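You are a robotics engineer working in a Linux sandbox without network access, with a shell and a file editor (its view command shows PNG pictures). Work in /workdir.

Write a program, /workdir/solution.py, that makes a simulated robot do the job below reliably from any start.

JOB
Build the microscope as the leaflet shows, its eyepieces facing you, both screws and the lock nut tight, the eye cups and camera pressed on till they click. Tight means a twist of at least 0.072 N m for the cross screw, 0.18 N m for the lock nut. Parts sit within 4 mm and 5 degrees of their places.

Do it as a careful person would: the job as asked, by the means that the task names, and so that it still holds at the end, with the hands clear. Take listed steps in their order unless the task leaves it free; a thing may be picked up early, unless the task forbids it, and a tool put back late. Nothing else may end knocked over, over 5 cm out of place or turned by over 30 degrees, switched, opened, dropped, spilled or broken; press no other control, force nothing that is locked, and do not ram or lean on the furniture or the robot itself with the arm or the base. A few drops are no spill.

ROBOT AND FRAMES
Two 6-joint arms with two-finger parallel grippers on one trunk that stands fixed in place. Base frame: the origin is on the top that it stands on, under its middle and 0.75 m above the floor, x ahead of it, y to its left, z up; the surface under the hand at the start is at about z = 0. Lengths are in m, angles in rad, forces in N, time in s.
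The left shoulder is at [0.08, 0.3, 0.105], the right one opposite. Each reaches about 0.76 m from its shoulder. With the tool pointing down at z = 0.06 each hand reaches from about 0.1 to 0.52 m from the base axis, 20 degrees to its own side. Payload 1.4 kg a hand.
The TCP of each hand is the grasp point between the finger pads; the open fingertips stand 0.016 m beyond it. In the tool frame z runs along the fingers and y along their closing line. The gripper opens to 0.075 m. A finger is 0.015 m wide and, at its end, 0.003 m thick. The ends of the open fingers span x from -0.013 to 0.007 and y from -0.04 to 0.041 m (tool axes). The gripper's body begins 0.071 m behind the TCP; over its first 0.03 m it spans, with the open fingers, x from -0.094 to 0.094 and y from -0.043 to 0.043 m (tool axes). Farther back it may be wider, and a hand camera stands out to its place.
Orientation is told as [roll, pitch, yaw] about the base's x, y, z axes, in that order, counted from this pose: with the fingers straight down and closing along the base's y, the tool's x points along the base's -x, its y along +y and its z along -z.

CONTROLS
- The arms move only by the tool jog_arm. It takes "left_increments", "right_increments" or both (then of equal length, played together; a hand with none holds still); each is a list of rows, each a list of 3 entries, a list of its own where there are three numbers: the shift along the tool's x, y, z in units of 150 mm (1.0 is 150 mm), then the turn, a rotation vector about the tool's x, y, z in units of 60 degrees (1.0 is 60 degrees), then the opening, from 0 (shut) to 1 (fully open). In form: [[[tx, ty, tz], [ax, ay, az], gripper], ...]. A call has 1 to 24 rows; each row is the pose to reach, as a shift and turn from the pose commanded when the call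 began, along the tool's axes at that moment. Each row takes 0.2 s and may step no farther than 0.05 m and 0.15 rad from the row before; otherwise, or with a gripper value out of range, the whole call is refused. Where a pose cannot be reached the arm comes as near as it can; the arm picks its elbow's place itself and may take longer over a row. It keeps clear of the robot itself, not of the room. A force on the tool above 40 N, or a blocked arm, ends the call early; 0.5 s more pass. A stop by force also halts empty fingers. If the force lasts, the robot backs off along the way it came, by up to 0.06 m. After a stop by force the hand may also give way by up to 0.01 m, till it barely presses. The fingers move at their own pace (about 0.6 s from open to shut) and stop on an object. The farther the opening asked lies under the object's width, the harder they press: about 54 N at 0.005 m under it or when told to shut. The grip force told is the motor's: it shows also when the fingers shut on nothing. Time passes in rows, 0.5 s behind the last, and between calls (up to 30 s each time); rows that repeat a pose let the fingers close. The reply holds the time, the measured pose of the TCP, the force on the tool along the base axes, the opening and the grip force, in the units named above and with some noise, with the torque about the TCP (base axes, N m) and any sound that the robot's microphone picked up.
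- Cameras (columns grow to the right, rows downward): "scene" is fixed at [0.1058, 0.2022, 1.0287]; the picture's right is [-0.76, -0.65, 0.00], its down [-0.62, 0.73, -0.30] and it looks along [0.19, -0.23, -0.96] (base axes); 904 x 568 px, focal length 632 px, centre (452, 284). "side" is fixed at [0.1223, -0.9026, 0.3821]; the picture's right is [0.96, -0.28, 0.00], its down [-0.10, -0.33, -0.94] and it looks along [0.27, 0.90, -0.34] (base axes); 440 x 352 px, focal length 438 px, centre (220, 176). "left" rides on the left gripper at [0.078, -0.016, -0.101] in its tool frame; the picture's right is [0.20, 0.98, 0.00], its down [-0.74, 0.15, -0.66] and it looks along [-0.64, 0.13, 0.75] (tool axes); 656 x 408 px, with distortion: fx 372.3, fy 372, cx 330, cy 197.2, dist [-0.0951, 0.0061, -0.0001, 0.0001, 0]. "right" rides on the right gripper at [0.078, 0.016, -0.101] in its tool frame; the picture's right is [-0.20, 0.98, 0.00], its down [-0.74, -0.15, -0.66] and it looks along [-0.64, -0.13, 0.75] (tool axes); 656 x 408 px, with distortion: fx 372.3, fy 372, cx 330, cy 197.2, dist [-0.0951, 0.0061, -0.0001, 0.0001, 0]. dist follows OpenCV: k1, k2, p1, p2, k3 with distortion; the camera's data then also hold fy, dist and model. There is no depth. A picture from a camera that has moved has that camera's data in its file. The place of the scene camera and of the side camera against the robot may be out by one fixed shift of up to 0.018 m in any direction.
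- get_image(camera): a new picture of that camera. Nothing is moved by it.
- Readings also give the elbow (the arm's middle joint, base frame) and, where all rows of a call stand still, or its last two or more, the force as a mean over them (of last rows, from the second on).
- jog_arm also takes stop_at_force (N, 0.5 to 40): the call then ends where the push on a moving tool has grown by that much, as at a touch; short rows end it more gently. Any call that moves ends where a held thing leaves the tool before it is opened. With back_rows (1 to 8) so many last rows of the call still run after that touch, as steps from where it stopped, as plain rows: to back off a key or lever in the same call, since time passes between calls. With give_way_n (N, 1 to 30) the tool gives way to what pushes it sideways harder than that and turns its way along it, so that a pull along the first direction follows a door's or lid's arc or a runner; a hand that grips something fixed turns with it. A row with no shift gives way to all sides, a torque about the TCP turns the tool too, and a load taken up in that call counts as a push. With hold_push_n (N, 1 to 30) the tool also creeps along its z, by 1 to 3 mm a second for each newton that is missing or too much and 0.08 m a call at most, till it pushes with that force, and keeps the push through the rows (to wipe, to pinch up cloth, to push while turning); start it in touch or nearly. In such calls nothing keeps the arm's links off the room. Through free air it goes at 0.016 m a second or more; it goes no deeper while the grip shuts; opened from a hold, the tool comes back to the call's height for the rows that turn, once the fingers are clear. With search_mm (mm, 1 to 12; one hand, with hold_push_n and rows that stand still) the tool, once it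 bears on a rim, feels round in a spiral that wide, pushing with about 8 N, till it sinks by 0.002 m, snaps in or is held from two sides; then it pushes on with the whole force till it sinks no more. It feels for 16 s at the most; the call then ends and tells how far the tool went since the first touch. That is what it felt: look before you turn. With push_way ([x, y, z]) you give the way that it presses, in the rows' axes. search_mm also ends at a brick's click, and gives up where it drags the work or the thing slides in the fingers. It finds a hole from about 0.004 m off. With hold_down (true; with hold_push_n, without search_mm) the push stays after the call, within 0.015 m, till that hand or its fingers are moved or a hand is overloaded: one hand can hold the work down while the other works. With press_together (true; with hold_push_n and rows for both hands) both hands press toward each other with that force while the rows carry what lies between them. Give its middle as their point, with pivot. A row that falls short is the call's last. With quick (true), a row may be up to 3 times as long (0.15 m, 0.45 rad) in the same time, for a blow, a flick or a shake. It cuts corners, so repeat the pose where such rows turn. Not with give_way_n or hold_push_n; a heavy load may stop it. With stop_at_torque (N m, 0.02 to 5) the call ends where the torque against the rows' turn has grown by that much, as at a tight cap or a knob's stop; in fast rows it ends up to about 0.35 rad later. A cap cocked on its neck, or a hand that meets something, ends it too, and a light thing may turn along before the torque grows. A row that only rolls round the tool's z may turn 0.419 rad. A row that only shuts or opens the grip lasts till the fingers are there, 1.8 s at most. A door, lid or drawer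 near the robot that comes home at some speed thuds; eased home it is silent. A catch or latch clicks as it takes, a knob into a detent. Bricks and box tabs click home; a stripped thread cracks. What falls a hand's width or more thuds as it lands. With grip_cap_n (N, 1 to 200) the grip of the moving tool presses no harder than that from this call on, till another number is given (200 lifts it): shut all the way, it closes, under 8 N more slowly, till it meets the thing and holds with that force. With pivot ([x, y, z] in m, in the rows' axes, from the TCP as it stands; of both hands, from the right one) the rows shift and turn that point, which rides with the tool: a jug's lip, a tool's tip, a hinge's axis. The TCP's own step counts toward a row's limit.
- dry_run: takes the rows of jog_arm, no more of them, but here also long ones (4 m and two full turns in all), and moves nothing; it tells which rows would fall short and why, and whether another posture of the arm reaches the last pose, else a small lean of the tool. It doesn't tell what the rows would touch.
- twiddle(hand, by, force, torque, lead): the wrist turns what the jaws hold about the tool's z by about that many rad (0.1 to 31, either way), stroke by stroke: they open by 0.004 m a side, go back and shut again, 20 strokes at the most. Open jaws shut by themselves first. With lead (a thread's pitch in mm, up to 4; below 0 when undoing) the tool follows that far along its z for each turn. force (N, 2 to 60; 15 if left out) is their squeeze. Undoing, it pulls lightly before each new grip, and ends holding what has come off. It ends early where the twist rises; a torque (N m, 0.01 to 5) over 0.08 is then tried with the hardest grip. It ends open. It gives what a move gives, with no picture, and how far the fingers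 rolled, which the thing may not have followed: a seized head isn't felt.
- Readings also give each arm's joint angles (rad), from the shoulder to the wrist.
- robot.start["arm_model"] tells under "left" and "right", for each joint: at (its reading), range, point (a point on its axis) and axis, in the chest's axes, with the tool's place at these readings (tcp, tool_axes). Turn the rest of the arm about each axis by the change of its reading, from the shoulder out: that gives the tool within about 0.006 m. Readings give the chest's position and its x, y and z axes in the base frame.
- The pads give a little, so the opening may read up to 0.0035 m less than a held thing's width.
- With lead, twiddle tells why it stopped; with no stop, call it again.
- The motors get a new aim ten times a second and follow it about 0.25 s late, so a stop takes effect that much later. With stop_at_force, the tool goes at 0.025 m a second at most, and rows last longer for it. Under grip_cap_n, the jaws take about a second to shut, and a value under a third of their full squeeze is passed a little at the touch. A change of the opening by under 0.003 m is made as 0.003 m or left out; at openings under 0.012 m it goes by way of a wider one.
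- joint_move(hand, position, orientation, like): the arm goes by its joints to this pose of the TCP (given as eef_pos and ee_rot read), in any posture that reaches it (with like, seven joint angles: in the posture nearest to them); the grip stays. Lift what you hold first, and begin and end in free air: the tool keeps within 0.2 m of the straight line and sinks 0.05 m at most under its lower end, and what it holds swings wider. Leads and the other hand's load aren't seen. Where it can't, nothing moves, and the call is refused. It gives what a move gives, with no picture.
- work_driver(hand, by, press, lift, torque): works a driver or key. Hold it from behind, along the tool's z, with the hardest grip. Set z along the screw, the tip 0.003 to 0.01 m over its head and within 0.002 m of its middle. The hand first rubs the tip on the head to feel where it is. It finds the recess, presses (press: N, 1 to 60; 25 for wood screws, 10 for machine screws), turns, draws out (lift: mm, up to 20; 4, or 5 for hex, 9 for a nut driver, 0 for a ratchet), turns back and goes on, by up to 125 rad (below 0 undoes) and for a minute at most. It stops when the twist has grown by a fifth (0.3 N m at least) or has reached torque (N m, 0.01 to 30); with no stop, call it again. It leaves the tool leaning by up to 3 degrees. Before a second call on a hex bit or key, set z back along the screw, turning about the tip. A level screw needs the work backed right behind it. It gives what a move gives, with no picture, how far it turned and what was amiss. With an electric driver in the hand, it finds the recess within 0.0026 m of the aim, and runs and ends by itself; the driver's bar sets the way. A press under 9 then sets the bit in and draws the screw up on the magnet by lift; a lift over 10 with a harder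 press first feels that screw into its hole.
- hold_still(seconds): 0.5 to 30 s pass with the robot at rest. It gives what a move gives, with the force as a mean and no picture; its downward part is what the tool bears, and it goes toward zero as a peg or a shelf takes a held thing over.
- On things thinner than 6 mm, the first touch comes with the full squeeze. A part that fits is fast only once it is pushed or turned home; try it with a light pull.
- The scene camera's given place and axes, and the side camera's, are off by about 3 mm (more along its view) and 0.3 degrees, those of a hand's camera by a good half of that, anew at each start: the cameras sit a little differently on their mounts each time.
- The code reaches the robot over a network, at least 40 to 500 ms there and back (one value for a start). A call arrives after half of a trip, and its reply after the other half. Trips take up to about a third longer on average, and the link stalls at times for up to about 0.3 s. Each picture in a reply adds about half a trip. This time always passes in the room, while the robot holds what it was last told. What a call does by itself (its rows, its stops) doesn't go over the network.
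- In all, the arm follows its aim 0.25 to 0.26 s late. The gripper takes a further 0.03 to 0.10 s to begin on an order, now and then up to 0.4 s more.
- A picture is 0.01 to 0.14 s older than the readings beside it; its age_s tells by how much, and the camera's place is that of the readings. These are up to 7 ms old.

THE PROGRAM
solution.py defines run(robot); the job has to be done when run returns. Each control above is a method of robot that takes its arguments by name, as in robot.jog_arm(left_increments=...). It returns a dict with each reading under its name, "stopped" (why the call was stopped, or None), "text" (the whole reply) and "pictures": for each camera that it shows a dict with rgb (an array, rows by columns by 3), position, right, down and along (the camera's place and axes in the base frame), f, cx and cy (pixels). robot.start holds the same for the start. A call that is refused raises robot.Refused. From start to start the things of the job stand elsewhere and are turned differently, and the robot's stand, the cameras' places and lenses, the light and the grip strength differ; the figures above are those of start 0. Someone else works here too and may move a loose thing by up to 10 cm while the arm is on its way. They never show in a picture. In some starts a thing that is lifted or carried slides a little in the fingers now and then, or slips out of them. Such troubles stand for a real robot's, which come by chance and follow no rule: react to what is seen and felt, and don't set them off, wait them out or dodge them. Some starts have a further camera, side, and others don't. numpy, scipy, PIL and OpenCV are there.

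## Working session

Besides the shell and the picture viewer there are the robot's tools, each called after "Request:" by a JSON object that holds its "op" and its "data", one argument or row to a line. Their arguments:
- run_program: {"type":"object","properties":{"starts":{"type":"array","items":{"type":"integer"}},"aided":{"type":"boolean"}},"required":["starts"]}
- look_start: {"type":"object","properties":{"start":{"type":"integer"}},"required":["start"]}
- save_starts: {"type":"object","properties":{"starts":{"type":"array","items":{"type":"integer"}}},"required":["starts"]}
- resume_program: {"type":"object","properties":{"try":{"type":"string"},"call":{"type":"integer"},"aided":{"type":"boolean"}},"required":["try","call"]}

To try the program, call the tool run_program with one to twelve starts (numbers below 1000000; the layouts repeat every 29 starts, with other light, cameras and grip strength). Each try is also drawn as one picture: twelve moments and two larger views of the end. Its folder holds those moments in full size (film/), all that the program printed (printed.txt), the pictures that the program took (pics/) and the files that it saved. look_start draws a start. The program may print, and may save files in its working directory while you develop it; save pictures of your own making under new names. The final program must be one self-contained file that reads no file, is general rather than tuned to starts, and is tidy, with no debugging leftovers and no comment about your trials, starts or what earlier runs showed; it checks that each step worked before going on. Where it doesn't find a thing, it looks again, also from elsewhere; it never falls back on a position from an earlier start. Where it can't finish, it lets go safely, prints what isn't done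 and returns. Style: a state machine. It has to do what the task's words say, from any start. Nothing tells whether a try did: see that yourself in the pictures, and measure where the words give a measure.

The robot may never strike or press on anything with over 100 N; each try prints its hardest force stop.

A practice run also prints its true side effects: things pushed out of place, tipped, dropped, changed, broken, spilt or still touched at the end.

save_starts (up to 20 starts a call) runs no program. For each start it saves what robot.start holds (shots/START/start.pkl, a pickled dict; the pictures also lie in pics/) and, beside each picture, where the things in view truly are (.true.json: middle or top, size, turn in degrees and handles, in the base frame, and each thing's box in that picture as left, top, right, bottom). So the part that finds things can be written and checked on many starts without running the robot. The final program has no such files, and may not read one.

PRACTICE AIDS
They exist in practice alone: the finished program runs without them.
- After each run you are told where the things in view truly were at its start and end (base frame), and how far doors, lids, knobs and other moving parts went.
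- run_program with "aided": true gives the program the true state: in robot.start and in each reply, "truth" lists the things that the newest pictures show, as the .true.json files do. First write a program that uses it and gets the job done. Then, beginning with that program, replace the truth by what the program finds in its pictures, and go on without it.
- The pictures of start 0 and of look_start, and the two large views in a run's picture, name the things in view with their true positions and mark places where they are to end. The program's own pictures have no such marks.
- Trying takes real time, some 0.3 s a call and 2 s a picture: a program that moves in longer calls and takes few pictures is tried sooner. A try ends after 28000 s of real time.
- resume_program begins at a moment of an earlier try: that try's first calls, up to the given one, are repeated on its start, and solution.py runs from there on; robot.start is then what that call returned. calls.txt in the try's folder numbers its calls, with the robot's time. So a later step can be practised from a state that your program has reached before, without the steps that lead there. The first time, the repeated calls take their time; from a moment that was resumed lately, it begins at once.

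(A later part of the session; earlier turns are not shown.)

View /workdir/v/sc0.png

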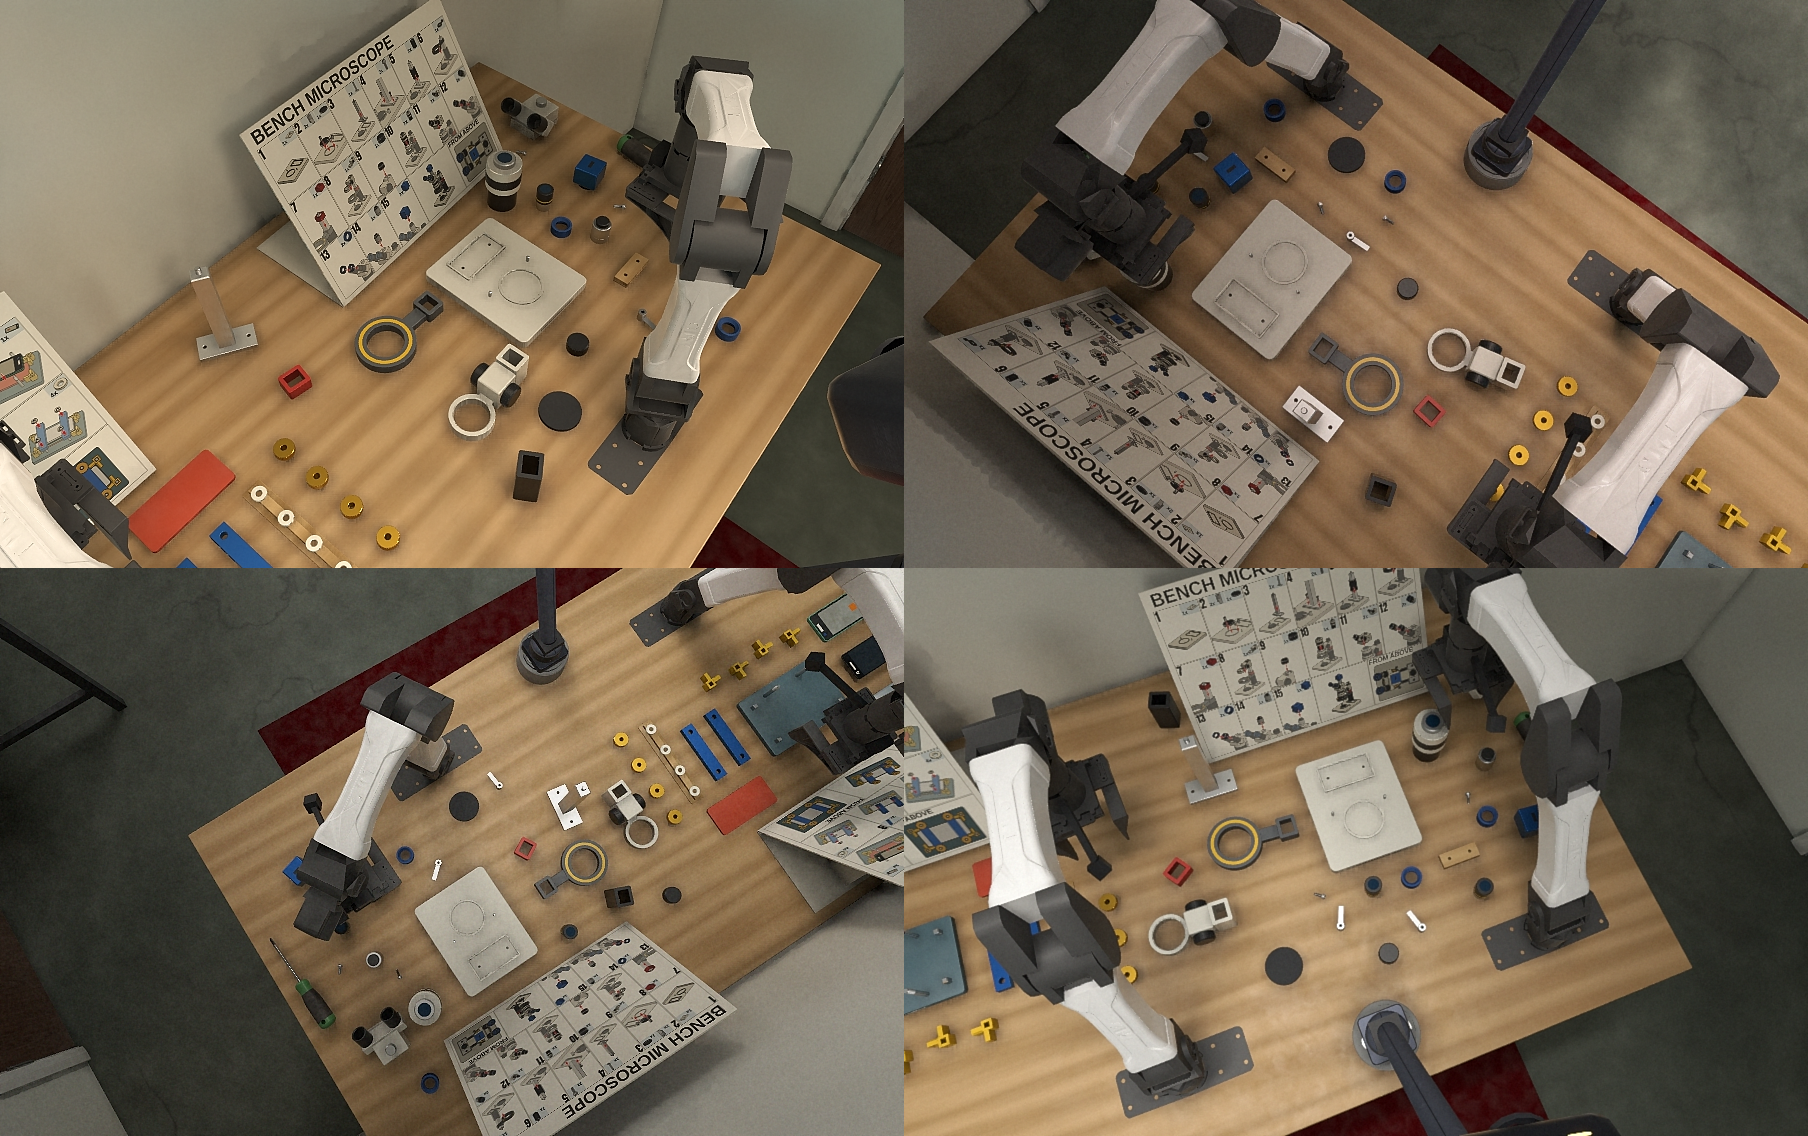

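View /workdir/v/sc1.png

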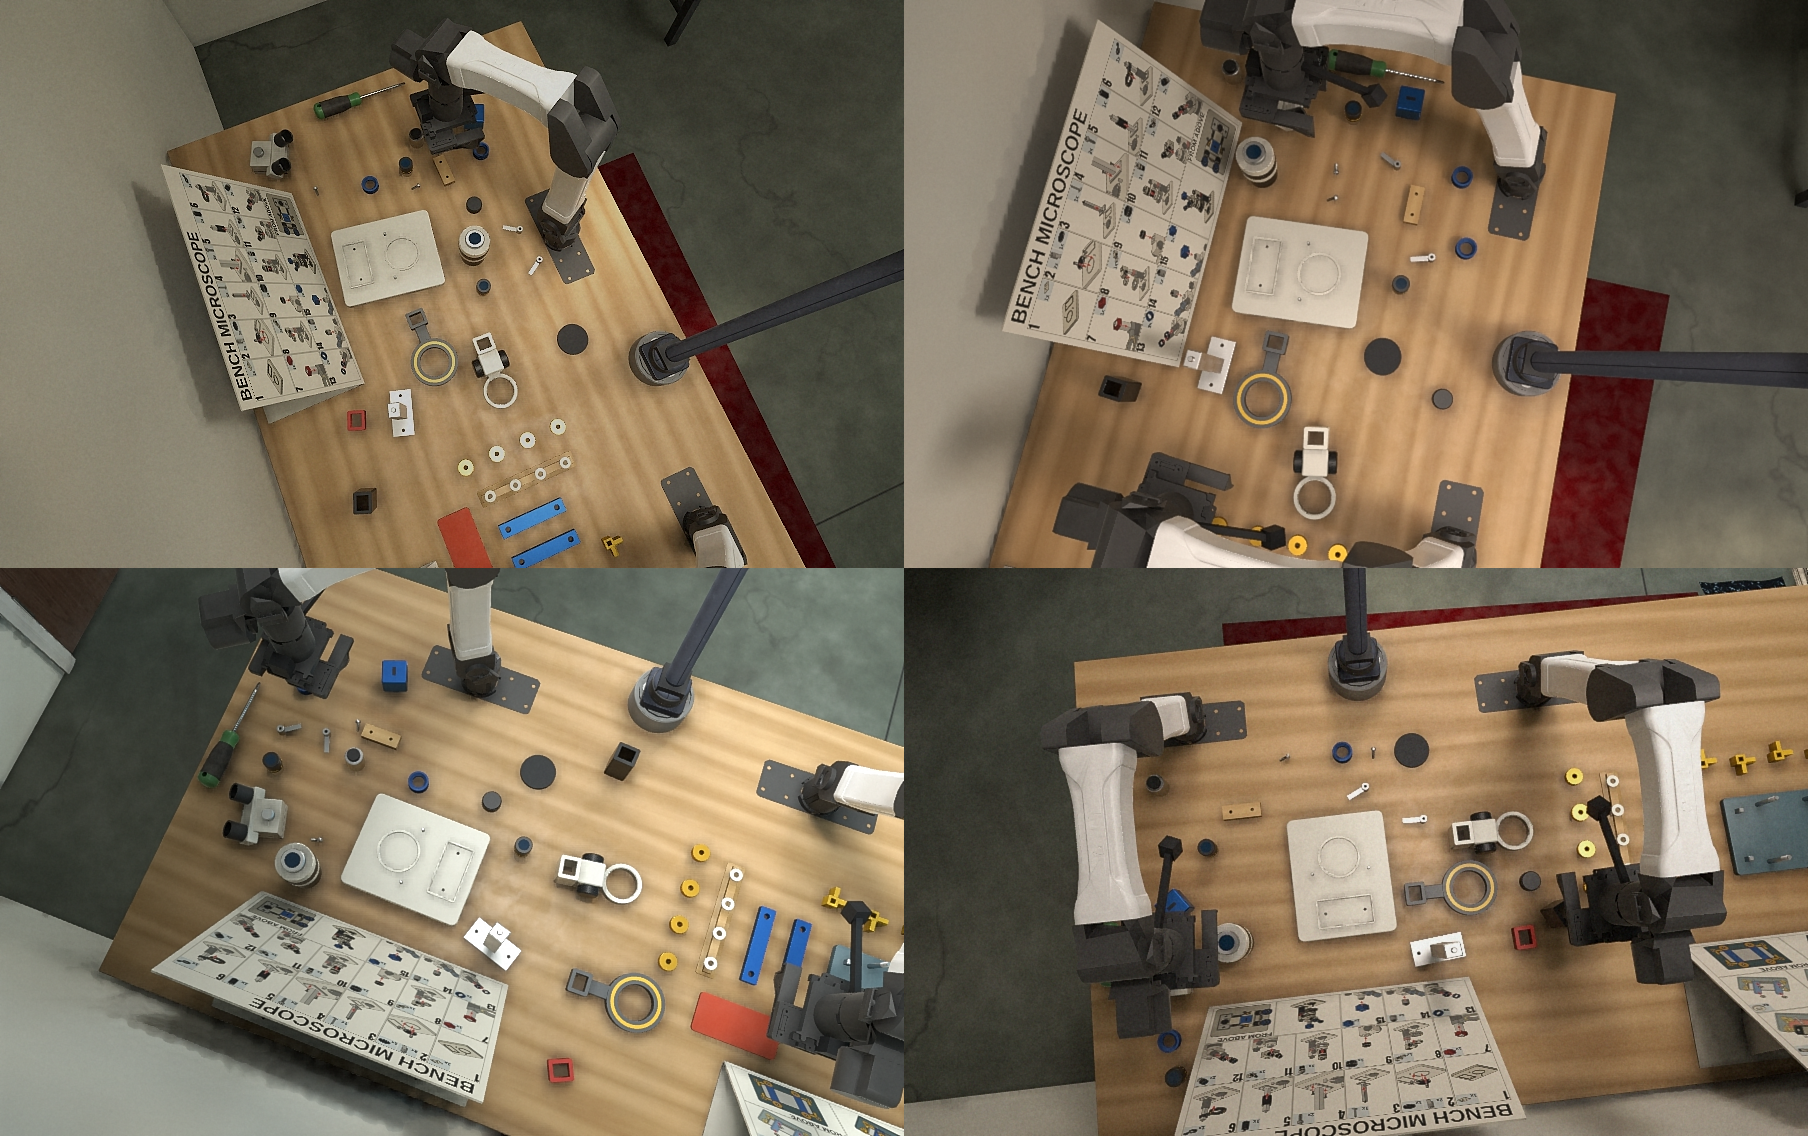

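View /workdir/v/leaf0.png

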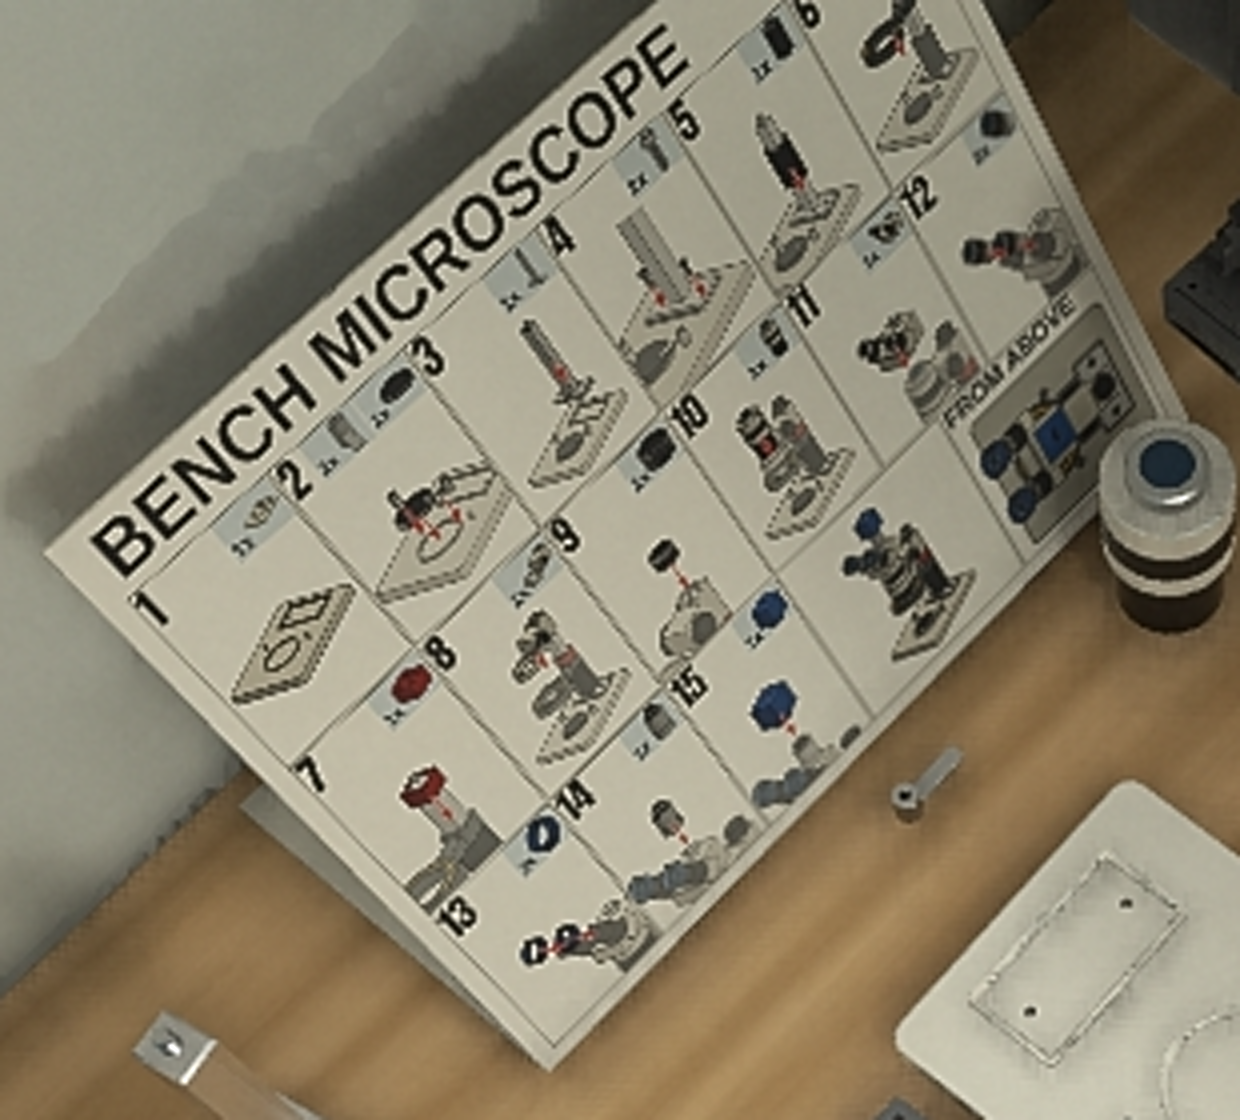

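```bash
cd /workdir; cat > tab.py <<'E'
import json, pickle, numpy as np, collections, os
allt=collections.defaultdict(list)
for i in range(40):
    s=pickle.load(open(f'shots/{i}/start.pkl','rb'))
    d=json.load(open(f'shots/{i}/pics/000_scene.true.json'))
    P=s['pictures']
    b=[t for t in d['things'] if t['name']=='microscope base'][0]
    print(i, 'n',len(d['things']),'base',b['centre'][:2],b['yaw'],'Lsh',np.round(s['arm_model']['left']['point'][0],3)[:2],'Rsh',np.round(s['arm_model']['right']['point'][0],3)[:2],'cam',np.round(P['scene']['position'],2),int(P['scene']['f']),'side' in P, 'L',np.round(s['left_eef_pos'],2),'R',np.round(s['right_eef_pos'],2), int(P['left']['f']))
    for t in d['things']: allt[t['name']].append(t)
for n,l in allt.items():
    c=np.array([t['centre'] for t in l]); print(n,len(l),'x',c[:,0].min(),c[:,0].max(),'y',c[:,1].min(),c[:,1].max(),set(tuple(t['size']) for t in l), set(t['tilt'] for t in l), set(k for t in l for k in t)-{'name','centre','size','yaw','tilt','foot_top_z','box'})
E
python3 tab.py
```

```text
0 n 16 base [0.333, -0.063] -89.0 Lsh [0.06 0.3 ] Rsh [ 0.06 -0.3 ] cam [0.11 0.2  1.03] 631 True L [0.4  0.3  0.11] R [ 0.4  -0.3   0.13] 372
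1 n 16 base [0.361, -0.376] -92.0 Lsh [0.06 0.3 ] Rsh [ 0.06 -0.3 ] cam [-0.04  0.25  0.97] 780 True L [0.4  0.3  0.13] R [ 0.16 -0.54  0.13] 372
2 n 16 base [0.368, -0.154] -90.0 Lsh [0.06 0.3 ] Rsh [ 0.06 -0.3 ] cam [0.47 0.09 1.01] 674 True L [0.4  0.3  0.13] R [ 0.4  -0.3   0.13] 372
3 n 16 base [0.388, -0.411] -89.0 Lsh [0.06 0.3 ] Rsh [ 0.06 -0.3 ] cam [ 0.35 -0.44  1.13] 574 True L [0.4  0.3  0.13] R [ 0.16 -0.54  0.13] 372
4 n 16 base [0.365, -0.095] -91.0 Lsh [0.06 0.3 ] Rsh [ 0.06 -0.3 ] cam [-0.01  0.06  1.02] 646 True L [0.4  0.3  0.13] R [ 0.4  -0.3   0.13] 372
5 n 16 base [0.399, -0.387] -99.0 Lsh [0.06 0.3 ] Rsh [ 0.06 -0.3 ] cam [ 0.42 -0.03  1.14] 589 True L [0.4  0.3  0.13] R [ 0.16 -0.54  0.13] 372
6 n 16 base [0.379, -0.07] -86.0 Lsh [0.06 0.3 ] Rsh [ 0.06 -0.3 ] cam [0.25 0.12 1.07] 663 True L [0.4  0.3  0.13] R [ 0.4  -0.3   0.13] 372
7 n 16 base [0.399, -0.287] -1.0 Lsh [0.06 0.3 ] Rsh [ 0.06 -0.3 ] cam [ 0.61 -0.15  1.1 ] 685 True L [0.4  0.3  0.13] R [ 0.16 -0.54  0.13] 372
8 n 16 base [0.348, -0.067] -90.0 Lsh [0.06 0.3 ] Rsh [ 0.06 -0.3 ] cam [ 0.47 -0.06  1.05] 627 True L [0.4  0.3  0.11] R [ 0.4  -0.3   0.13] 372
9 n 16 base [0.314, -0.09] -92.0 Lsh [0.06 0.3 ] Rsh [ 0.06 -0.3 ] cam [0.25 0.04 1.08] 661 True L [0.4  0.3  0.13] R [ 0.4  -0.3   0.13] 372
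10 n 16 base [0.379, -0.302] -102.0 Lsh [0.06 0.3 ] Rsh [ 0.06 -0.3 ] cam [ 0.45 -0.21  1.14] 575 True L [0.4  0.3  0.13] R [ 0.16 -0.54  0.13] 372
11 n 16 base [0.366, -0.37] -91.0 Lsh [0.06 0.3 ] Rsh [ 0.06 -0.3 ] cam [ 0.06 -0.04  1.12] 736 True L [0.4  0.3  0.14] R [ 0.16 -0.54  0.14] 372
12 n 16 base [0.345, -0.391] -99.0 Lsh [0.06 0.3 ] Rsh [ 0.06 -0.3 ] cam [-0.11 -0.38  1.52] 714 True L [0.4  0.3  0.12] R [ 0.4  -0.3   0.13] 372
13 n 16 base [0.358, -0.201] -93.0 Lsh [0.06 0.3 ] Rsh [ 0.06 -0.3 ] cam [ 0.46 -0.38  1.41] 740 True L [0.4  0.3  0.13] R [ 0.4  -0.3   0.13] 372
14 n 16 base [0.316, -0.081] -89.0 Lsh [0.06 0.3 ] Rsh [ 0.06 -0.3 ] cam [0.33 0.06 1.03] 764 True L [0.4  0.3  0.12] R [ 0.4  -0.3   0.13] 372
15 n 16 base [0.362, -0.39] -90.0 Lsh [0.06 0.3 ] Rsh [ 0.06 -0.3 ] cam [ 0.11 -0.44  1.08] 532 True L [0.4  0.3  0.13] R [ 0.16 -0.54  0.13] 372
16 n 16 base [0.341, -0.09] -97.0 Lsh [0.06 0.3 ] Rsh [ 0.06 -0.3 ] cam [0.06 0.13 1.1 ] 685 True L [0.4  0.3  0.13] R [ 0.4  -0.3   0.13] 372
17 n 16 base [0.362, -0.49] -90.0 Lsh [0.06 0.3 ] Rsh [ 0.06 -0.3 ] cam [ 0.24 -0.47  1.24] 464 True L [0.4  0.3  0.13] R [ 0.16 -0.54  0.13] 372
18 n 16 base [0.404, -0.386] 0.0 Lsh [0.06 0.3 ] Rsh [ 0.06 -0.3 ] cam [ 0.45 -0.23  1.18] 624 True L [0.4  0.3  0.12] R [ 0.16 -0.54  0.13] 372
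19 n 16 base [0.379, -0.497] -88.0 Lsh [0.06 0.3 ] Rsh [ 0.06 -0.3 ] cam [ 0.39 -0.3   1.21] 564 True L [0.4  0.3  0.13] R [ 0.09 -0.64  0.13] 372
20 n 16 base [0.362, -0.49] -90.0 Lsh [0.06 0.3 ] Rsh [ 0.06 -0.3 ] cam [ 0.42 -0.24  1.23] 587 True L [0.4  0.3  0.13] R [ 0.09 -0.64  0.13] 372
21 n 16 base [0.362, -0.39] -90.0 Lsh [0.06 0.3 ] Rsh [ 0.06 -0.3 ] cam [ 0.38 -0.2   1.13] 763 True L [0.4  0.3  0.12] R [ 0.16 -0.54  0.13] 372
22 n 16 base [0.397, -0.075] -81.0 Lsh [0.06 0.3 ] Rsh [ 0.06 -0.3 ] cam [0.03 0.03 0.98] 738 True L [0.4  0.3  0.13] R [ 0.4  -0.3   0.13] 372
23 n 16 base [0.392, -0.076] 87.0 Lsh [0.06 0.3 ] Rsh [ 0.06 -0.3 ] cam [ 0.1  -0.04  1.06] 535 True L [0.4  0.3  0.13] R [ 0.4  -0.3   0.13] 372
24 n 16 base [0.362, -0.19] -90.0 Lsh [0.06 0.3 ] Rsh [ 0.06 -0.3 ] cam [0.37 0.11 1.07] 611 True L [0.4  0.3  0.13] R [ 0.4  -0.3   0.13] 372
25 n 16 base [0.356, -0.069] -94.0 Lsh [0.06 0.3 ] Rsh [ 0.06 -0.3 ] cam [0.26 0.05 1.12] 763 True L [0.4  0.3  0.13] R [ 0.4  -0.3   0.13] 372
26 n 16 base [0.406, -0.078] -83.0 Lsh [0.06 0.3 ] Rsh [ 0.06 -0.3 ] cam [ 0.09 -0.13  1.06] 705 True L [0.4  0.3  0.13] R [ 0.4  -0.3   0.13] 372
27 n 16 base [0.378, -0.268] -92.0 Lsh [0.06 0.3 ] Rsh [ 0.06 -0.3 ] cam [ 0.44 -0.17  1.13] 693 True L [0.4  0.3  0.13] R [ 0.16 -0.54  0.13] 372
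28 n 16 base [0.389, -0.368] -91.0 Lsh [0.06 0.3 ] Rsh [ 0.06 -0.3 ] cam [-0.29 -0.07  1.47] 780 True L [0.4  0.3  0.13] R [ 0.16 -0.54  0.13] 372
29 n 16 base [0.333, -0.063] -89.0 Lsh [0.06 0.3 ] Rsh [ 0.06 -0.3 ] cam [0.48 0.11 1.07] 496 True L [0.4  0.3  0.11] R [ 0.4  -0.3   0.13] 372
30 n 16 base [0.361, -0.376] -92.0 Lsh [0.06 0.3 ] Rsh [ 0.06 -0.3 ] cam [ 0.48 -0.2   1.16] 532 True L [0.4  0.3  0.13] R [ 0.16 -0.54  0.13] 372
31 n 16 base [0.368, -0.154] -90.0 Lsh [0.06 0.3 ] Rsh [ 0.06 -0.3 ] cam [0.05 0.13 0.99] 580 True L [0.4  0.3  0.13] R [ 0.4  -0.3   0.13] 372
32 n 16 base [0.388, -0.411] -89.0 Lsh [0.06 0.3 ] Rsh [ 0.06 -0.3 ] cam [ 0.38 -0.6   1.08] 547 True L [0.4  0.3  0.13] R [ 0.16 -0.54  0.13] 372
33 n 16 base [0.365, -0.095] -91.0 Lsh [0.06 0.3 ] Rsh [ 0.06 -0.3 ] cam [-0.06  0.04  1.01] 688 True L [0.4  0.3  0.13] R [ 0.4  -0.3   0.13] 372
34 n 16 base [0.399, -0.387] -99.0 Lsh [0.06 0.3 ] Rsh [ 0.06 -0.3 ] cam [ 0.53 -0.    1.12] 609 True L [0.4  0.3  0.13] R [ 0.16 -0.54  0.13] 372
35 n 16 base [0.379, -0.07] -86.0 Lsh [0.06 0.3 ] Rsh [ 0.06 -0.3 ] cam [0.02 0.15 1.02] 650 True L [0.4  0.3  0.13] R [ 0.4  -0.3   0.13] 372
36 n 16 base [0.399, -0.287] -1.0 Lsh [0.06 0.3 ] Rsh [ 0.06 -0.3 ] cam [0.09 0.01 1.08] 736 True L [0.4  0.3  0.13] R [ 0.16 -0.54  0.13] 372
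37 n 16 base [0.348, -0.067] -90.0 Lsh [0.06 0.3 ] Rsh [ 0.06 -0.3 ] cam [0.05 0.11 0.99] 624 True L [0.4  0.3  0.11] R [ 0.4  -0.3   0.13] 372
38 n 16 base [0.314, -0.09] -92.0 Lsh [0.06 0.3 ] Rsh [ 0.06 -0.3 ] cam [ 0.04 -0.01  1.05] 619 True L [0.4  0.3  0.13] R [ 0.4  -0.3   0.13] 372
39 n 16 base [0.379, -0.302] -102.0 Lsh [0.06 0.3 ] Rsh [ 0.06 -0.3 ] cam [ 0.06 -0.03  1.12] 546 True L [0.4  0.3  0.13] R [ 0.16 -0.54  0.13] 372
microscope base 40 x 0.314 0.406 y -0.497 -0.063 {(0.158, 0.198, 0.029)} {0} set()
stage disc 40 x 0.082 0.274 y -0.448 0.202 {(0.06, 0.06, 0.007)} {0} set()
stage clip 80 x 0.011 0.504 y -0.644 0.142 {(0.04, 0.012, 0.017)} {0} set()
upright column 40 x 0.164 0.607 y -0.337 0.269 {(0.084, 0.04, 0.179)} {0} set()
long spacer 40 x 0.134 0.649 y -0.297 0.317 {(0.036, 0.032, 0.07)} {0} set()
ring lamp 40 x 0.31 0.491 y -0.325 0.152 {(0.09, 0.151, 0.02)} {0} set()
short spacer 40 x 0.144 0.654 y -0.298 0.327 {(0.036, 0.032, 0.02)} {0} set()
focus arm 40 x 0.146 0.615 y -0.194 0.286 {(0.066, 0.137, 0.05)} {0} set()
zoom barrel 40 x 0.226 0.573 y -0.776 -0.219 {(0.058, 0.058, 0.102)} {0} set()
binocular head 40 x 0.372 0.613 y -0.803 -0.331 {(0.092, 0.086, 0.062)} {0} set()
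eyepiece 80 x 0.072 0.631 y -0.713 -0.036 {(0.028, 0.028, 0.044)} {0} set()
camera tube 40 x 0.136 0.57 y -0.756 -0.155 {(0.03, 0.03, 0.041)} {0} set()
cross screw 73 x 0.042 0.517 y -0.792 0.159 {(0.009, 0.009, 0.019)} {80} set()
lock nut 5 x 0.108 0.492 y -0.24 0.086 {(0.032, 0.032, 0.017)} {0} set()
eye cup 2 x 0.165 0.283 y -0.263 -0.186 {(0.034, 0.032, 0.016)} {0} set()
```

```bash
cd /workdir; python3 -m pip list 2>/dev/null | head -40; which gcc g++ cc clang; lscpu | head -20
```

```text
which: no gcc in (/usr/local/sbin:/usr/local/bin:/usr/sbin:/usr/bin:/sbin:/bin)
which: no g++ in (/usr/local/sbin:/usr/local/bin:/usr/sbin:/usr/bin:/sbin:/bin)
which: no cc in (/usr/local/sbin:/usr/local/bin:/usr/sbin:/usr/bin:/sbin:/bin)
which: no clang in (/usr/local/sbin:/usr/local/bin:/usr/sbin:/usr/bin:/sbin:/bin)
bash: lscpu: command not found
```

Request:
{"op": "look_start", "data": {
  "start": 23
}}

```text
time_s: 0.0
left_eef_pos: [0.397, 0.298, 0.1321]
left_ee_rot: [-0.002, 0.007, 0.004]
left_wrist_force: [-1.6, -0.1, -0.1]
left_wrist_torque: [-0.02, 0.04, 0.03]
left_gripper_width: 0.075
left_grip_force: 0.1
left_joint angles: [0.003, 0.436, 0.0, 1.265, 1.447, 1.569, 0.007]
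left_elbow: [0.1921, 0.2988, 0.3442]
right_eef_pos: [0.3987, -0.2979, 0.1309]
right_ee_rot: [0.002, -0.004, -0.003]
right_wrist_force: [0.3, -0.4, 0.8]
right_wrist_torque: [0.01, -0.03, -0.01]
right_gripper_width: 0.075
right_grip_force: 0.0
right_joint angles: [0.003, 0.435, 0.0, 1.269, 1.435, 1.569, 0.007]
right_elbow: [0.191, -0.299, 0.3439]
chest position: [-0.0001, -0.0, 0.1051]
chest axes: [[1.0, 0.0, 0.0], [0.0, 1.0, 0.0], [0.0, 0.0, 1.0]]
pictures: runs/003_start23/pics/000_scene.png, runs/003_start23/pics/000_right.png, runs/003_start23/pics/000_left.png, runs/003_start23/pics/000_side.png
```

View /workdir/runs/003_start23/pics/000_scene.png

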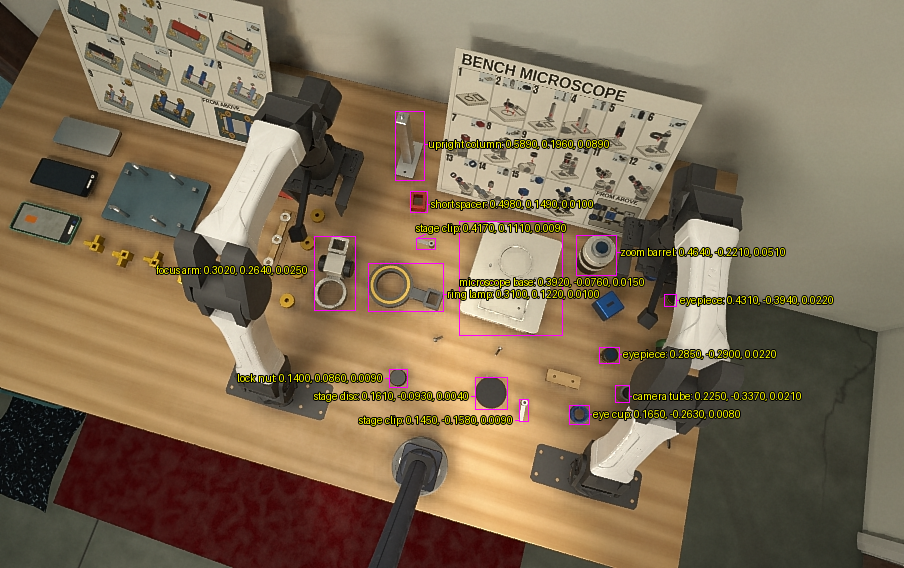

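```bash
cd /workdir; cat > devlib.py <<'E'
import numpy as np, pickle, os, json
from scipy.spatial.transform import Rotation as Rot
R0=np.diag([-1.,1.,-1.])
def rpy2R(r): return Rot.from_euler('xyz',r).as_matrix()@R0
def R2rpy(R): return Rot.from_matrix(R@R0).as_euler('xyz')
def rv(v): return Rot.from_rotvec(v).as_matrix()
def vr(R): return Rot.from_matrix(R).as_rotvec()
def Rz(a): return rv([0,0,a])
def Ry(a): return rv([0,a,0])
def Rx(a): return rv([a,0,0])
def cam_in_tool(rep,hand):
    p=rep['pictures'][hand]; R=rpy2R(rep[hand+'_ee_rot']); t=np.array(rep[hand+'_eef_pos'])
    C=np.array([p['right'],p['down'],p['along']]).T
    return R.T@C, R.T@(np.array(p['position'])-t)
def backproj(p,u,v,z):
    d=np.array(p['along'])+np.array(p['right'])*(u-p['cx'])/p['f']+np.array(p['down'])*(v-p['cy'])/p['f']
    return np.array(p['position'])+d*(z-p['position'][2])/d[2]
E
python3 - <<'E'
from devlib import *
s=pickle.load(open('shots/0/start.pkl','rb'))
p=s['pictures']['scene']
print(backproj(p,288,267,0),backproj(p,210,201,0),backproj(p,452,125,0))
for z in (0.2,0.22,0.24,0.26): print(backproj(p,161,138,z))
print(cam_in_tool(s,'left'),cam_in_tool(s,'right'))
E
cat > solution.py <<'E'
import os, sys
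def run(robot):
    print(os.getcwd(), os.listdir('.'), __file__, sys.version, os.cpu_count())
    try: print(os.listdir('/workdir'))
    except Exception as e: print(e)
    print(dir(robot))
    r=robot.jog_arm(right_increments=[[[0,0,-0.2],[0,0,0],1.0]])
    print(r['text']); print({k:v for k,v in r.items() if k not in('text','pictures')}, r['pictures'].keys())
    r=robot.get_image(camera='right')
    print(r['text']); print(r.keys(), r['pictures'].keys())
    r=robot.dry_run(right_increments=[[[0,0,-3],[0,0,0],1.0]])
    print(r['text'])
    r=robot.joint_move(hand='right',position=[0.35,-0.2,0.25],orientation=[0,-0.3,0])
    print(r['text'])
    r=robot.hold_still(seconds=0.5)
    print(r['text'])
E
```

```text
[0.54647545 0.11829919 0.        ] [0.7394583  0.11963058 0.        ] [ 0.51060977 -0.27528541  0.        ]
[0.74604385 0.11243837 0.2       ]
[0.73059209 0.11460469 0.22      ]
[0.71514032 0.11677101 0.24      ]
[0.69968856 0.11893734 0.26      ]
(array([[ 0.20198934, -0.73850892, -0.64327185],
       [ 0.97931479,  0.15124663,  0.13382091],
       [-0.00146857, -0.65701949,  0.75385964]]), array([ 0.07675812, -0.01619401, -0.10145287])) (array([[-0.20181859, -0.73896948, -0.6428372 ],
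       [ 0.97941328, -0.15413314, -0.13016512],
       [-0.00295635, -0.65585139,  0.75484481]]), array([ 0.07709935,  0.01580093, -0.1002848 ]))
```

Request:
{"op": "run_program", "data": {
  "starts": [0],
  "aided": true
}}

```text
start 0: the program crashed; ended at 2 s after 4 calls; force stops 0; side effects: none; picture: runs/004_start0/film.png
truly, at the start (base frame, m): microscope base middle [0.333, -0.063, 0.015], turned -89.0 degrees; stage disc middle [0.175, 0.202, 0.004], turned 153.0 degrees; stage clip middle [0.501, -0.084, 0.009], turned -89.0 degrees; stage clip middle [0.136, 0.104, 0.009], turned 96.0 degrees; upright column middle [0.575, 0.214, 0.089], turned 10.0 degrees; long spacer middle [0.452, 0.286, 0.035], turned -13.0 degrees; ring lamp middle [0.392, 0.11, 0.01], turned 180.0 degrees; short spacer middle [0.544, 0.324, 0.01], turned -137.0 degrees; focus arm middle [0.324, 0.249, 0.025], turned -104.0 degrees; zoom barrel middle [0.485, -0.23, 0.051], turned -99.0 degrees; binocular head middle [0.423, -0.344, 0.031], turned 11.0 degrees; eyepiece middle [0.55, -0.415, 0.022], turned -94.0 degrees; eyepiece middle [0.31, -0.38, 0.022], turned 139.0 degrees; camera tube middle [0.364, -0.206, 0.021], turned -98.0 degrees; cross screw middle [0.206, -0.11, 0.004], turned 32.0 degrees; cross screw middle [0.258, -0.312, 0.004], turned -133.0 degrees
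truly, at the end (base frame, m): microscope base middle [0.333, -0.063, 0.015], turned -89.0 degrees; stage disc middle [0.175, 0.202, 0.004], turned 153.0 degrees; stage clip middle [0.501, -0.084, 0.009], turned -89.0 degrees; stage clip middle [0.136, 0.104, 0.009], turned 96.0 degrees; upright column middle [0.575, 0.214, 0.089], turned 10.0 degrees; long spacer middle [0.452, 0.286, 0.035], turned -13.0 degrees; ring lamp middle [0.392, 0.11, 0.01], turned 180.0 degrees; short spacer middle [0.544, 0.324, 0.01], turned -137.0 degrees; focus arm middle [0.324, 0.249, 0.025], turned -104.0 degrees; zoom barrel middle [0.485, -0.23, 0.051], turned -99.0 degrees; binocular head middle [0.423, -0.344, 0.031], turned 11.0 degrees; eyepiece middle [0.55, -0.415, 0.022], turned -94.0 degrees; eyepiece middle [0.31, -0.38, 0.022], turned 139.0 degrees; camera tube middle [0.364, -0.206, 0.021], turned -98.0 degrees; cross screw middle [0.206, -0.11, 0.004], turned 32.0 degrees; cross screw middle [0.258, -0.312, 0.004], turned -133.0 degrees
04, 0.179], 'yaw': 10.0, 'tilt': 0, 'foot_top_z': [0.0, 0.179]}, {'name': 'long spacer', 'centre': [0.452, 0.286, 0.035], 'size': [0.036, 0.032, 0.07], 'yaw': -13.0, 'tilt': 0, 'foot_top_z': [0.0, 0.07]}, {'name': 'ring lamp', 'centre': [0.392, 0.11, 0.01], 'size': [0.09, 0.151, 0.02], 'yaw': 180.0, 'tilt': 0, 'foot_top_z': [0.0, 0.02]}, {'name': 'short spacer', 'centre': [0.544, 0.324, 0.01], 'size': [0.036, 0.032, 0.02], 'yaw': -137.0, 'tilt': 0, 'foot_top_z': [0.0, 0.02]}, {'name': 'focus arm', 'centre': [0.324, 0.249, 0.025], 'size': [0.066, 0.137, 0.05], 'yaw': -104.0, 'tilt': 0, 'foot_top_z': [0.0, 0.05]}, {'name': 'zoom barrel', 'centre': [0.485, -0.23, 0.051], 'size': [0.058, 0.058, 0.102], 'yaw': -99.0, 'tilt': 0, 'foot_top_z':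 [0.0, 0.102]}, {'name': 'binocular head', 'centre': [0.423, -0.344, 0.031], 'size': [0.092, 0.086, 0.062], 'yaw': 11.0, 'tilt': 0, 'foot_top_z': [0.0, 0.062]}, {'name': 'eyepiece', 'centre': [0.55, -0.415, 0.022], 'size': [0.028, 0.028, 0.044], 'yaw': -94.0, 'tilt': 0, 'foot_top_z': [0.0, 0.044]}, {'name': 'eyepiece', 'centre': [0.31, -0.38, 0.022], 'size': [0.028, 0.028, 0.044], 'yaw': 139.0, 'tilt': 0, 'foot_top_z': [0.0, 0.044]}, {'name': 'camera tube', 'centre': [0.364, -0.206, 0.021], 'size': [0.03, 0.03, 0.041], 'yaw': -98.0, 'tilt': 0, 'foot_top_z': [0.0, 0.041]}, {'name': 'cross screw', 'centre': [0.206, -0.11, 0.004], 'size': [0.009, 0.009, 0.019], 'yaw': 32.0, 'tilt': 80, 'foot_top_z': [-0.003, 0.01]}, {'name': 'cross screw', 'centre': [0.258, -0.312, 0.004], 'size': [0.009, 0.009, 0.019], 'yaw': -133.0, 'tilt': 80, 'foot_top_z': [-0.003, 0.01]}]} dict_keys([])
taken
dict_keys(['stopped', 'text', 'taken', 'truth', 'pictures']) dict_keys(['right'])
right hand would fall short: row 1 (row 1: joint 4 at its end (1 is at the shoulder); short by 0.449 m and 0.0 rad; no clear posture reaches the last pose from here)
Traceback (most recent call last):
  File "solution.py", line 13, in run
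    r=robot.joint_move(hand='right',position=[0.35,-0.2,0.25],orientation=[0,-0.3,0])
Refused: it found no way there; nothing moved
```

```bash
cd /workdir; ls -R runs/004_start0; cut -c1-600 runs/004_start0/printed.txt | head -50; cat runs/004_start0/calls.txt
```

```text
runs/004_start0:
calls.txt
film
film.png
pics
printed.txt
solution.py

runs/004_start0/film:
00_0s.png
01_0s.png
02_0s.png
03_0s.png
04_0s.png
05_0s.png
06_2s.png
07_2s.png
08_2s.png
09_2s.png
10_2s.png
11_2s.png

runs/004_start0/pics:
000_left.json
000_left.png
000_right.json
000_right.png
000_scene.json
000_scene.png
000_side.json
000_side.png
002_right.json
002_right.png
/workdir/runs/004_start0 ['.link', 'solution.py', 'printed.txt', 'pics'] solution.py 3.13.15 (main, Aug  5 2026, 12:25:43) [GCC 15.3.0] 2
['shots', 'solution.py', 'devlib.py', 'v', 'tab.py', 'pics', 'start0', 'runs']
['Refused', '__class__', '__delattr__', '__dict__', '__dir__', '__doc__', '__eq__', '__firstlineno__', '__format__', '__ge__', '__getattr__', '__getattribute__', '__getstate__', '__gt__', '__hash__', '__init__', '__init_subclass__', '__le__', '__lt__', '__module__', '__ne__', '__new__', '__reduce__', '__reduce_ex__', '__repr__', '__setattr__', '__sizeof__', '__static_attributes__', '__str__', '__subclasshook__', '__weakref__', '_answer', '_n', 'start']
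time_s: 0.9
left_eef_pos: [0.3992, 0.2981, 0.1125]
left_ee_rot: [-0.002, -0.005, 0.004]
left_wrist_force: [-0.1, -0.4, 0.7]
left_wrist_torque: [0.0, 0.04, -0.02]
left_gripper_width: 0.0749
left_grip_force: 0.0
left_joint angles: [0.003, 0.429, 0.0, 1.349, 1.358, 1.569, 0.007]
left_elbow: [0.19, 0.2991, 0.345]
right_eef_pos: [0.3992, -0.2977, 0.1549]
right_ee_rot: [0.005, -0.009, 0.002]
right_wrist_force: [-2.7, 0.2, -3.2]
right_wrist_torque: [-0.01, 0.0, 0.04]
right_gripper_width: 0.0749
right_grip_force: 0.1
right_joint angles: [0.005, 0.449, 0.0, 1.152, 1.532, 1.566, 0.003]
right_elbow: [0.1939, -0.2989, 0.3431]
right hand out of reach, approached as far as the arm can: row 1 (row 1: joint 4 at its end (1 is at the shoulder); short by 0.006 m and 0.0 rad)
right joints allow a turn about the tool's z of: [2.094, -2.094]
chest position: [0.0002, 0.0001, 0.1049]
chest axes: [[1.0, 0.0, 0.0], [0.0, 1.0, 0.0], [0.0, 0.0, 1.0]]
{'stopped': None, 'time_s': 0.9, 'left_eef_pos': [0.3992, 0.2981, 0.1125], 'left_ee_rot': [-0.002, -0.005, 0.004], 'left_wrist_force': [-0.1, -0.4, 0.7], 'left_wrist_torque': [0.0, 0.04, -0.02], 'left_gripper_width': 0.0749, 'left_grip_force': 0.0, 'left_joint angles': [0.003, 0.429, 0.0, 1.349, 1.358, 1.569, 0.007], 'left_elbow': [0.19, 0.2991, 0.345], 'right_eef_pos': [0.3992, -0.2977, 0.1549], 'right_ee_rot': [0.005, -0.009, 0.002], 'right_wrist_force': [-2.7, 0.2, -3.2], 'right_wrist_torque': [-0.01, 0.0, 0.04], 'right_gripper_width': 0.0749, 'right_grip_force': 0.1, 'right_joint angles': 
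taken
dict_keys(['stopped', 'text', 'taken', 'truth', 'pictures']) dict_keys(['right'])
right hand would fall short: row 1 (row 1: joint 4 at its end (1 is at the shoulder); short by 0.449 m and 0.0 rad; no clear posture reaches the last pose from here)
Traceback (most recent call last):
  File "solution.py", line 13, in run
    r=robot.joint_move(hand='right',position=[0.35,-0.2,0.25],orientation=[0,-0.3,0])
Refused: it found no way there; nothing moved
1 0.9 s jog_arm
2 1.2 s get_image
3 1.8 s dry_run
```

```bash
cd /workdir; cat >> devlib.py <<'E'

# ---- kinematics (6 joints; index 2 of the 7 readings is a dummy)
def fk_model(m,q7,chest_z=0.105):
    R=np.eye(3); t=np.zeros(3)
    for a,p,ax,q in zip(m['at'],m['point'],m['axis'],q7):
        ax=np.array(ax,float)
        if not ax.any(): continue
        Rj=rv(ax/np.linalg.norm(ax)*(q-a)); p=np.array(p)
        t=t+R@(p-Rj@p); R=R@Rj
    return R@np.array(m['tool_axes']).T, R@np.array(m['tcp'])+t+[0,0,chest_z]
L1,L2,L3,L4,OFF=0.264,0.2522,0.0739,0.1666,0.0440
LIM=np.array([[-2.583,3.019],[-1.5359,2.0595],[0.0349,3.0543],[-1.5359,1.5359],[-1.5359,1.5359],[-2.0595,2.0595]])
BEND=0.2402
def ik(hand,p,R):
    """q = [azimuth, shoulder, elbow, wrist pitch, wrist yaw, roll] (geometric signs)"""
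    y0=0.3 if hand=='left' else -0.3
    W=np.asarray(p)-L4*R[:,2]-OFF*R[:,0]
    az=np.arctan2(W[1]-y0,W[0]-0.06)
    Rl=Rz(-az)@R
    z=Rl[:,2]
    q5=np.arcsin(np.clip(z[1],-1,1))
    pitch=np.arctan2(z[0],z[2])
    if pitch<-0.5: pitch+=2*np.pi
    r=np.hypot(W[0]-0.06,W[1]-y0)-0.02-L3*np.sin(pitch); h=W[2]-0.105-L3*np.cos(pitch)
    c=(r*r+h*h-L1*L1-L2*L2)/(2*L1*L2)
    if abs(c)>1: return None
    e=np.arccos(c)
    q2=np.arctan2(r,h)-np.arctan2(L2*np.sin(e),L1+L2*np.cos(e))
    q3=e+BEND
    Rw=Ry(pitch)@Rx(-q5)
    Rr=Rw.T@Rl
    q6=np.arctan2(Rr[1,0],Rr[0,0])
    return np.array([az,q2,q3,pitch-q2-q3,q5,q6])
def margin(q):
    if q is None: return -9
    lo=LIM[:,0].copy(); lo[2]=BEND+0.15
    return min((q-lo).min(),(LIM[:,1]-q).min())
E
python3 - <<'E'
from devlib import *
for st in (0,1,19):
  s=pickle.load(open(f'shots/{st}/start.pkl','rb'))
  for h in ('left','right'):
    m=s['arm_model'][h]
    for dq in (np.zeros(7),np.array([.3,.2,0,-.3,-.5,.4,.7])):
        q=np.array(m['at'])+dq
        R,t=fk_model(m,q)
        print(h,np.round(q,3),np.round(ik(h,t,R),3))
# reach map: max z for tilt
for tilt in (0,10,20,30,45,60,75,90):
    out=[]
    for r in np.arange(0.1,0.75,0.05):
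        R=Ry(-np.radians(tilt))@R0
        zs=[z for z in np.arange(0,0.6,0.005) if margin(ik('right',[0.06+r,-0.3,z],R))>0.0]
        out.append(f'{r:.2f}:'+(f'{min(zs):.2f}-{max(zs):.2f}' if zs else '--'))
    print(tilt,' '.join(out))
E
```

```text
left [0.004 0.429 0.    1.349 1.358 1.569 0.006] [-0.004  0.429  1.348  1.359 -0.002 -0.006]
left [0.304 0.629 0.    1.049 0.858 1.969 0.706] [-0.304  0.629  1.049  0.858  0.398 -0.707]
right [0.005 0.435 0.    1.27  1.433 1.567 0.004] [0.005 0.435 1.269 1.434 0.004 0.004]
right [0.305 0.635 0.    0.97  0.933 1.967 0.704] [ 0.305  0.635  0.97   0.934 -0.396  0.704]
left [0.004 0.436 0.    1.267 1.438 1.567 0.007] [-0.004  0.436  1.266  1.439 -0.004 -0.007]
left [0.304 0.636 0.    0.967 0.938 1.967 0.707] [-0.305  0.636  0.966  0.939  0.396 -0.707]
right [-1.029  0.021  0.     1.782  1.334  1.578 -1.026] [-1.029  0.021  1.781  1.335 -0.007 -1.026]
right [-0.729  0.221  0.     1.482  0.834  1.978 -0.326] [-0.729  0.22   1.482  0.835 -0.407 -0.326]
left [0.005 0.436 0.    1.267 1.443 1.567 0.007] [-0.005  0.436  1.266  1.444 -0.003 -0.007]
left [0.305 0.636 0.    0.967 0.943 1.967 0.707] [-0.305  0.636  0.966  0.944  0.397 -0.707]
right [-1.366  0.293  0.     1.463  1.379  1.575 -1.363] [-1.366  0.293  1.462  1.38  -0.004 -1.363]
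right [-1.066  0.493  0.     1.163  0.879  1.975 -0.663] [-1.066  0.493  1.162  0.88  -0.405 -0.662]
0 0.10:0.00-0.14 0.15:0.00-0.17 0.20:0.00-0.18 0.25:0.00-0.18 0.30:0.00-0.17 0.35:0.00-0.14 0.40:0.00-0.11 0.45:0.00-0.05 0.50:-- 0.55:-- 0.60:-- 0.65:-- 0.70:--
10 0.10:0.00-0.17 0.15:0.00-0.20 0.20:0.00-0.21 0.25:0.00-0.21 0.30:0.00-0.21 0.35:0.00-0.20 0.40:0.00-0.17 0.45:0.00-0.12 0.50:0.00-0.04 0.55:-- 0.60:-- 0.65:-- 0.70:--
20 0.10:0.00-0.19 0.15:0.00-0.23 0.20:0.00-0.24 0.25:0.00-0.26 0.30:0.00-0.26 0.35:0.00-0.24 0.40:0.00-0.23 0.45:0.00-0.19 0.50:0.00-0.13 0.55:0.00-0.02 0.60:-- 0.65:-- 0.70:--
30 0.10:0.00-0.23 0.15:0.00-0.27 0.20:0.00-0.29 0.25:0.00-0.30 0.30:0.00-0.30 0.35:0.00-0.29 0.40:0.00-0.28 0.45:0.00-0.25 0.50:0.00-0.20 0.55:0.00-0.12 0.60:0.00-0.01 0.65:-- 0.70:--
45 0.10:0.07-0.29 0.15:0.00-0.33 0.20:0.00-0.36 0.25:0.00-0.37 0.30:0.00-0.38 0.35:0.00-0.37 0.40:0.00-0.35 0.45:0.00-0.33 0.50:0.00-0.29 0.55:0.00-0.24 0.60:0.00-0.17 0.65:0.00-0.06 0.70:--
60 0.10:-- 0.15:0.10-0.41 0.20:0.04-0.43 0.25:0.02-0.45 0.30:0.00-0.45 0.35:0.00-0.44 0.40:0.00-0.42 0.45:0.00-0.40 0.50:0.00-0.36 0.55:0.00-0.33 0.60:0.00-0.28 0.65:0.00-0.21 0.70:0.00-0.09
75 0.10:-- 0.15:0.20-0.49 0.20:0.13-0.51 0.25:0.09-0.51 0.30:0.07-0.51 0.35:0.00-0.50 0.40:0.00-0.48 0.45:0.00-0.47 0.50:0.00-0.45 0.55:0.00-0.41 0.60:0.00-0.36 0.65:0.00-0.31 0.70:0.00-0.23
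90 0.10:-- 0.15:-- 0.20:0.22-0.57 0.25:0.15-0.58 0.30:0.14-0.57 0.35:0.09-0.57 0.40:0.07-0.56 0.45:0.06-0.54 0.50:0.02-0.52 0.55:0.00-0.48 0.60:0.00-0.45 0.65:0.00-0.40 0.70:0.00-0.33
```

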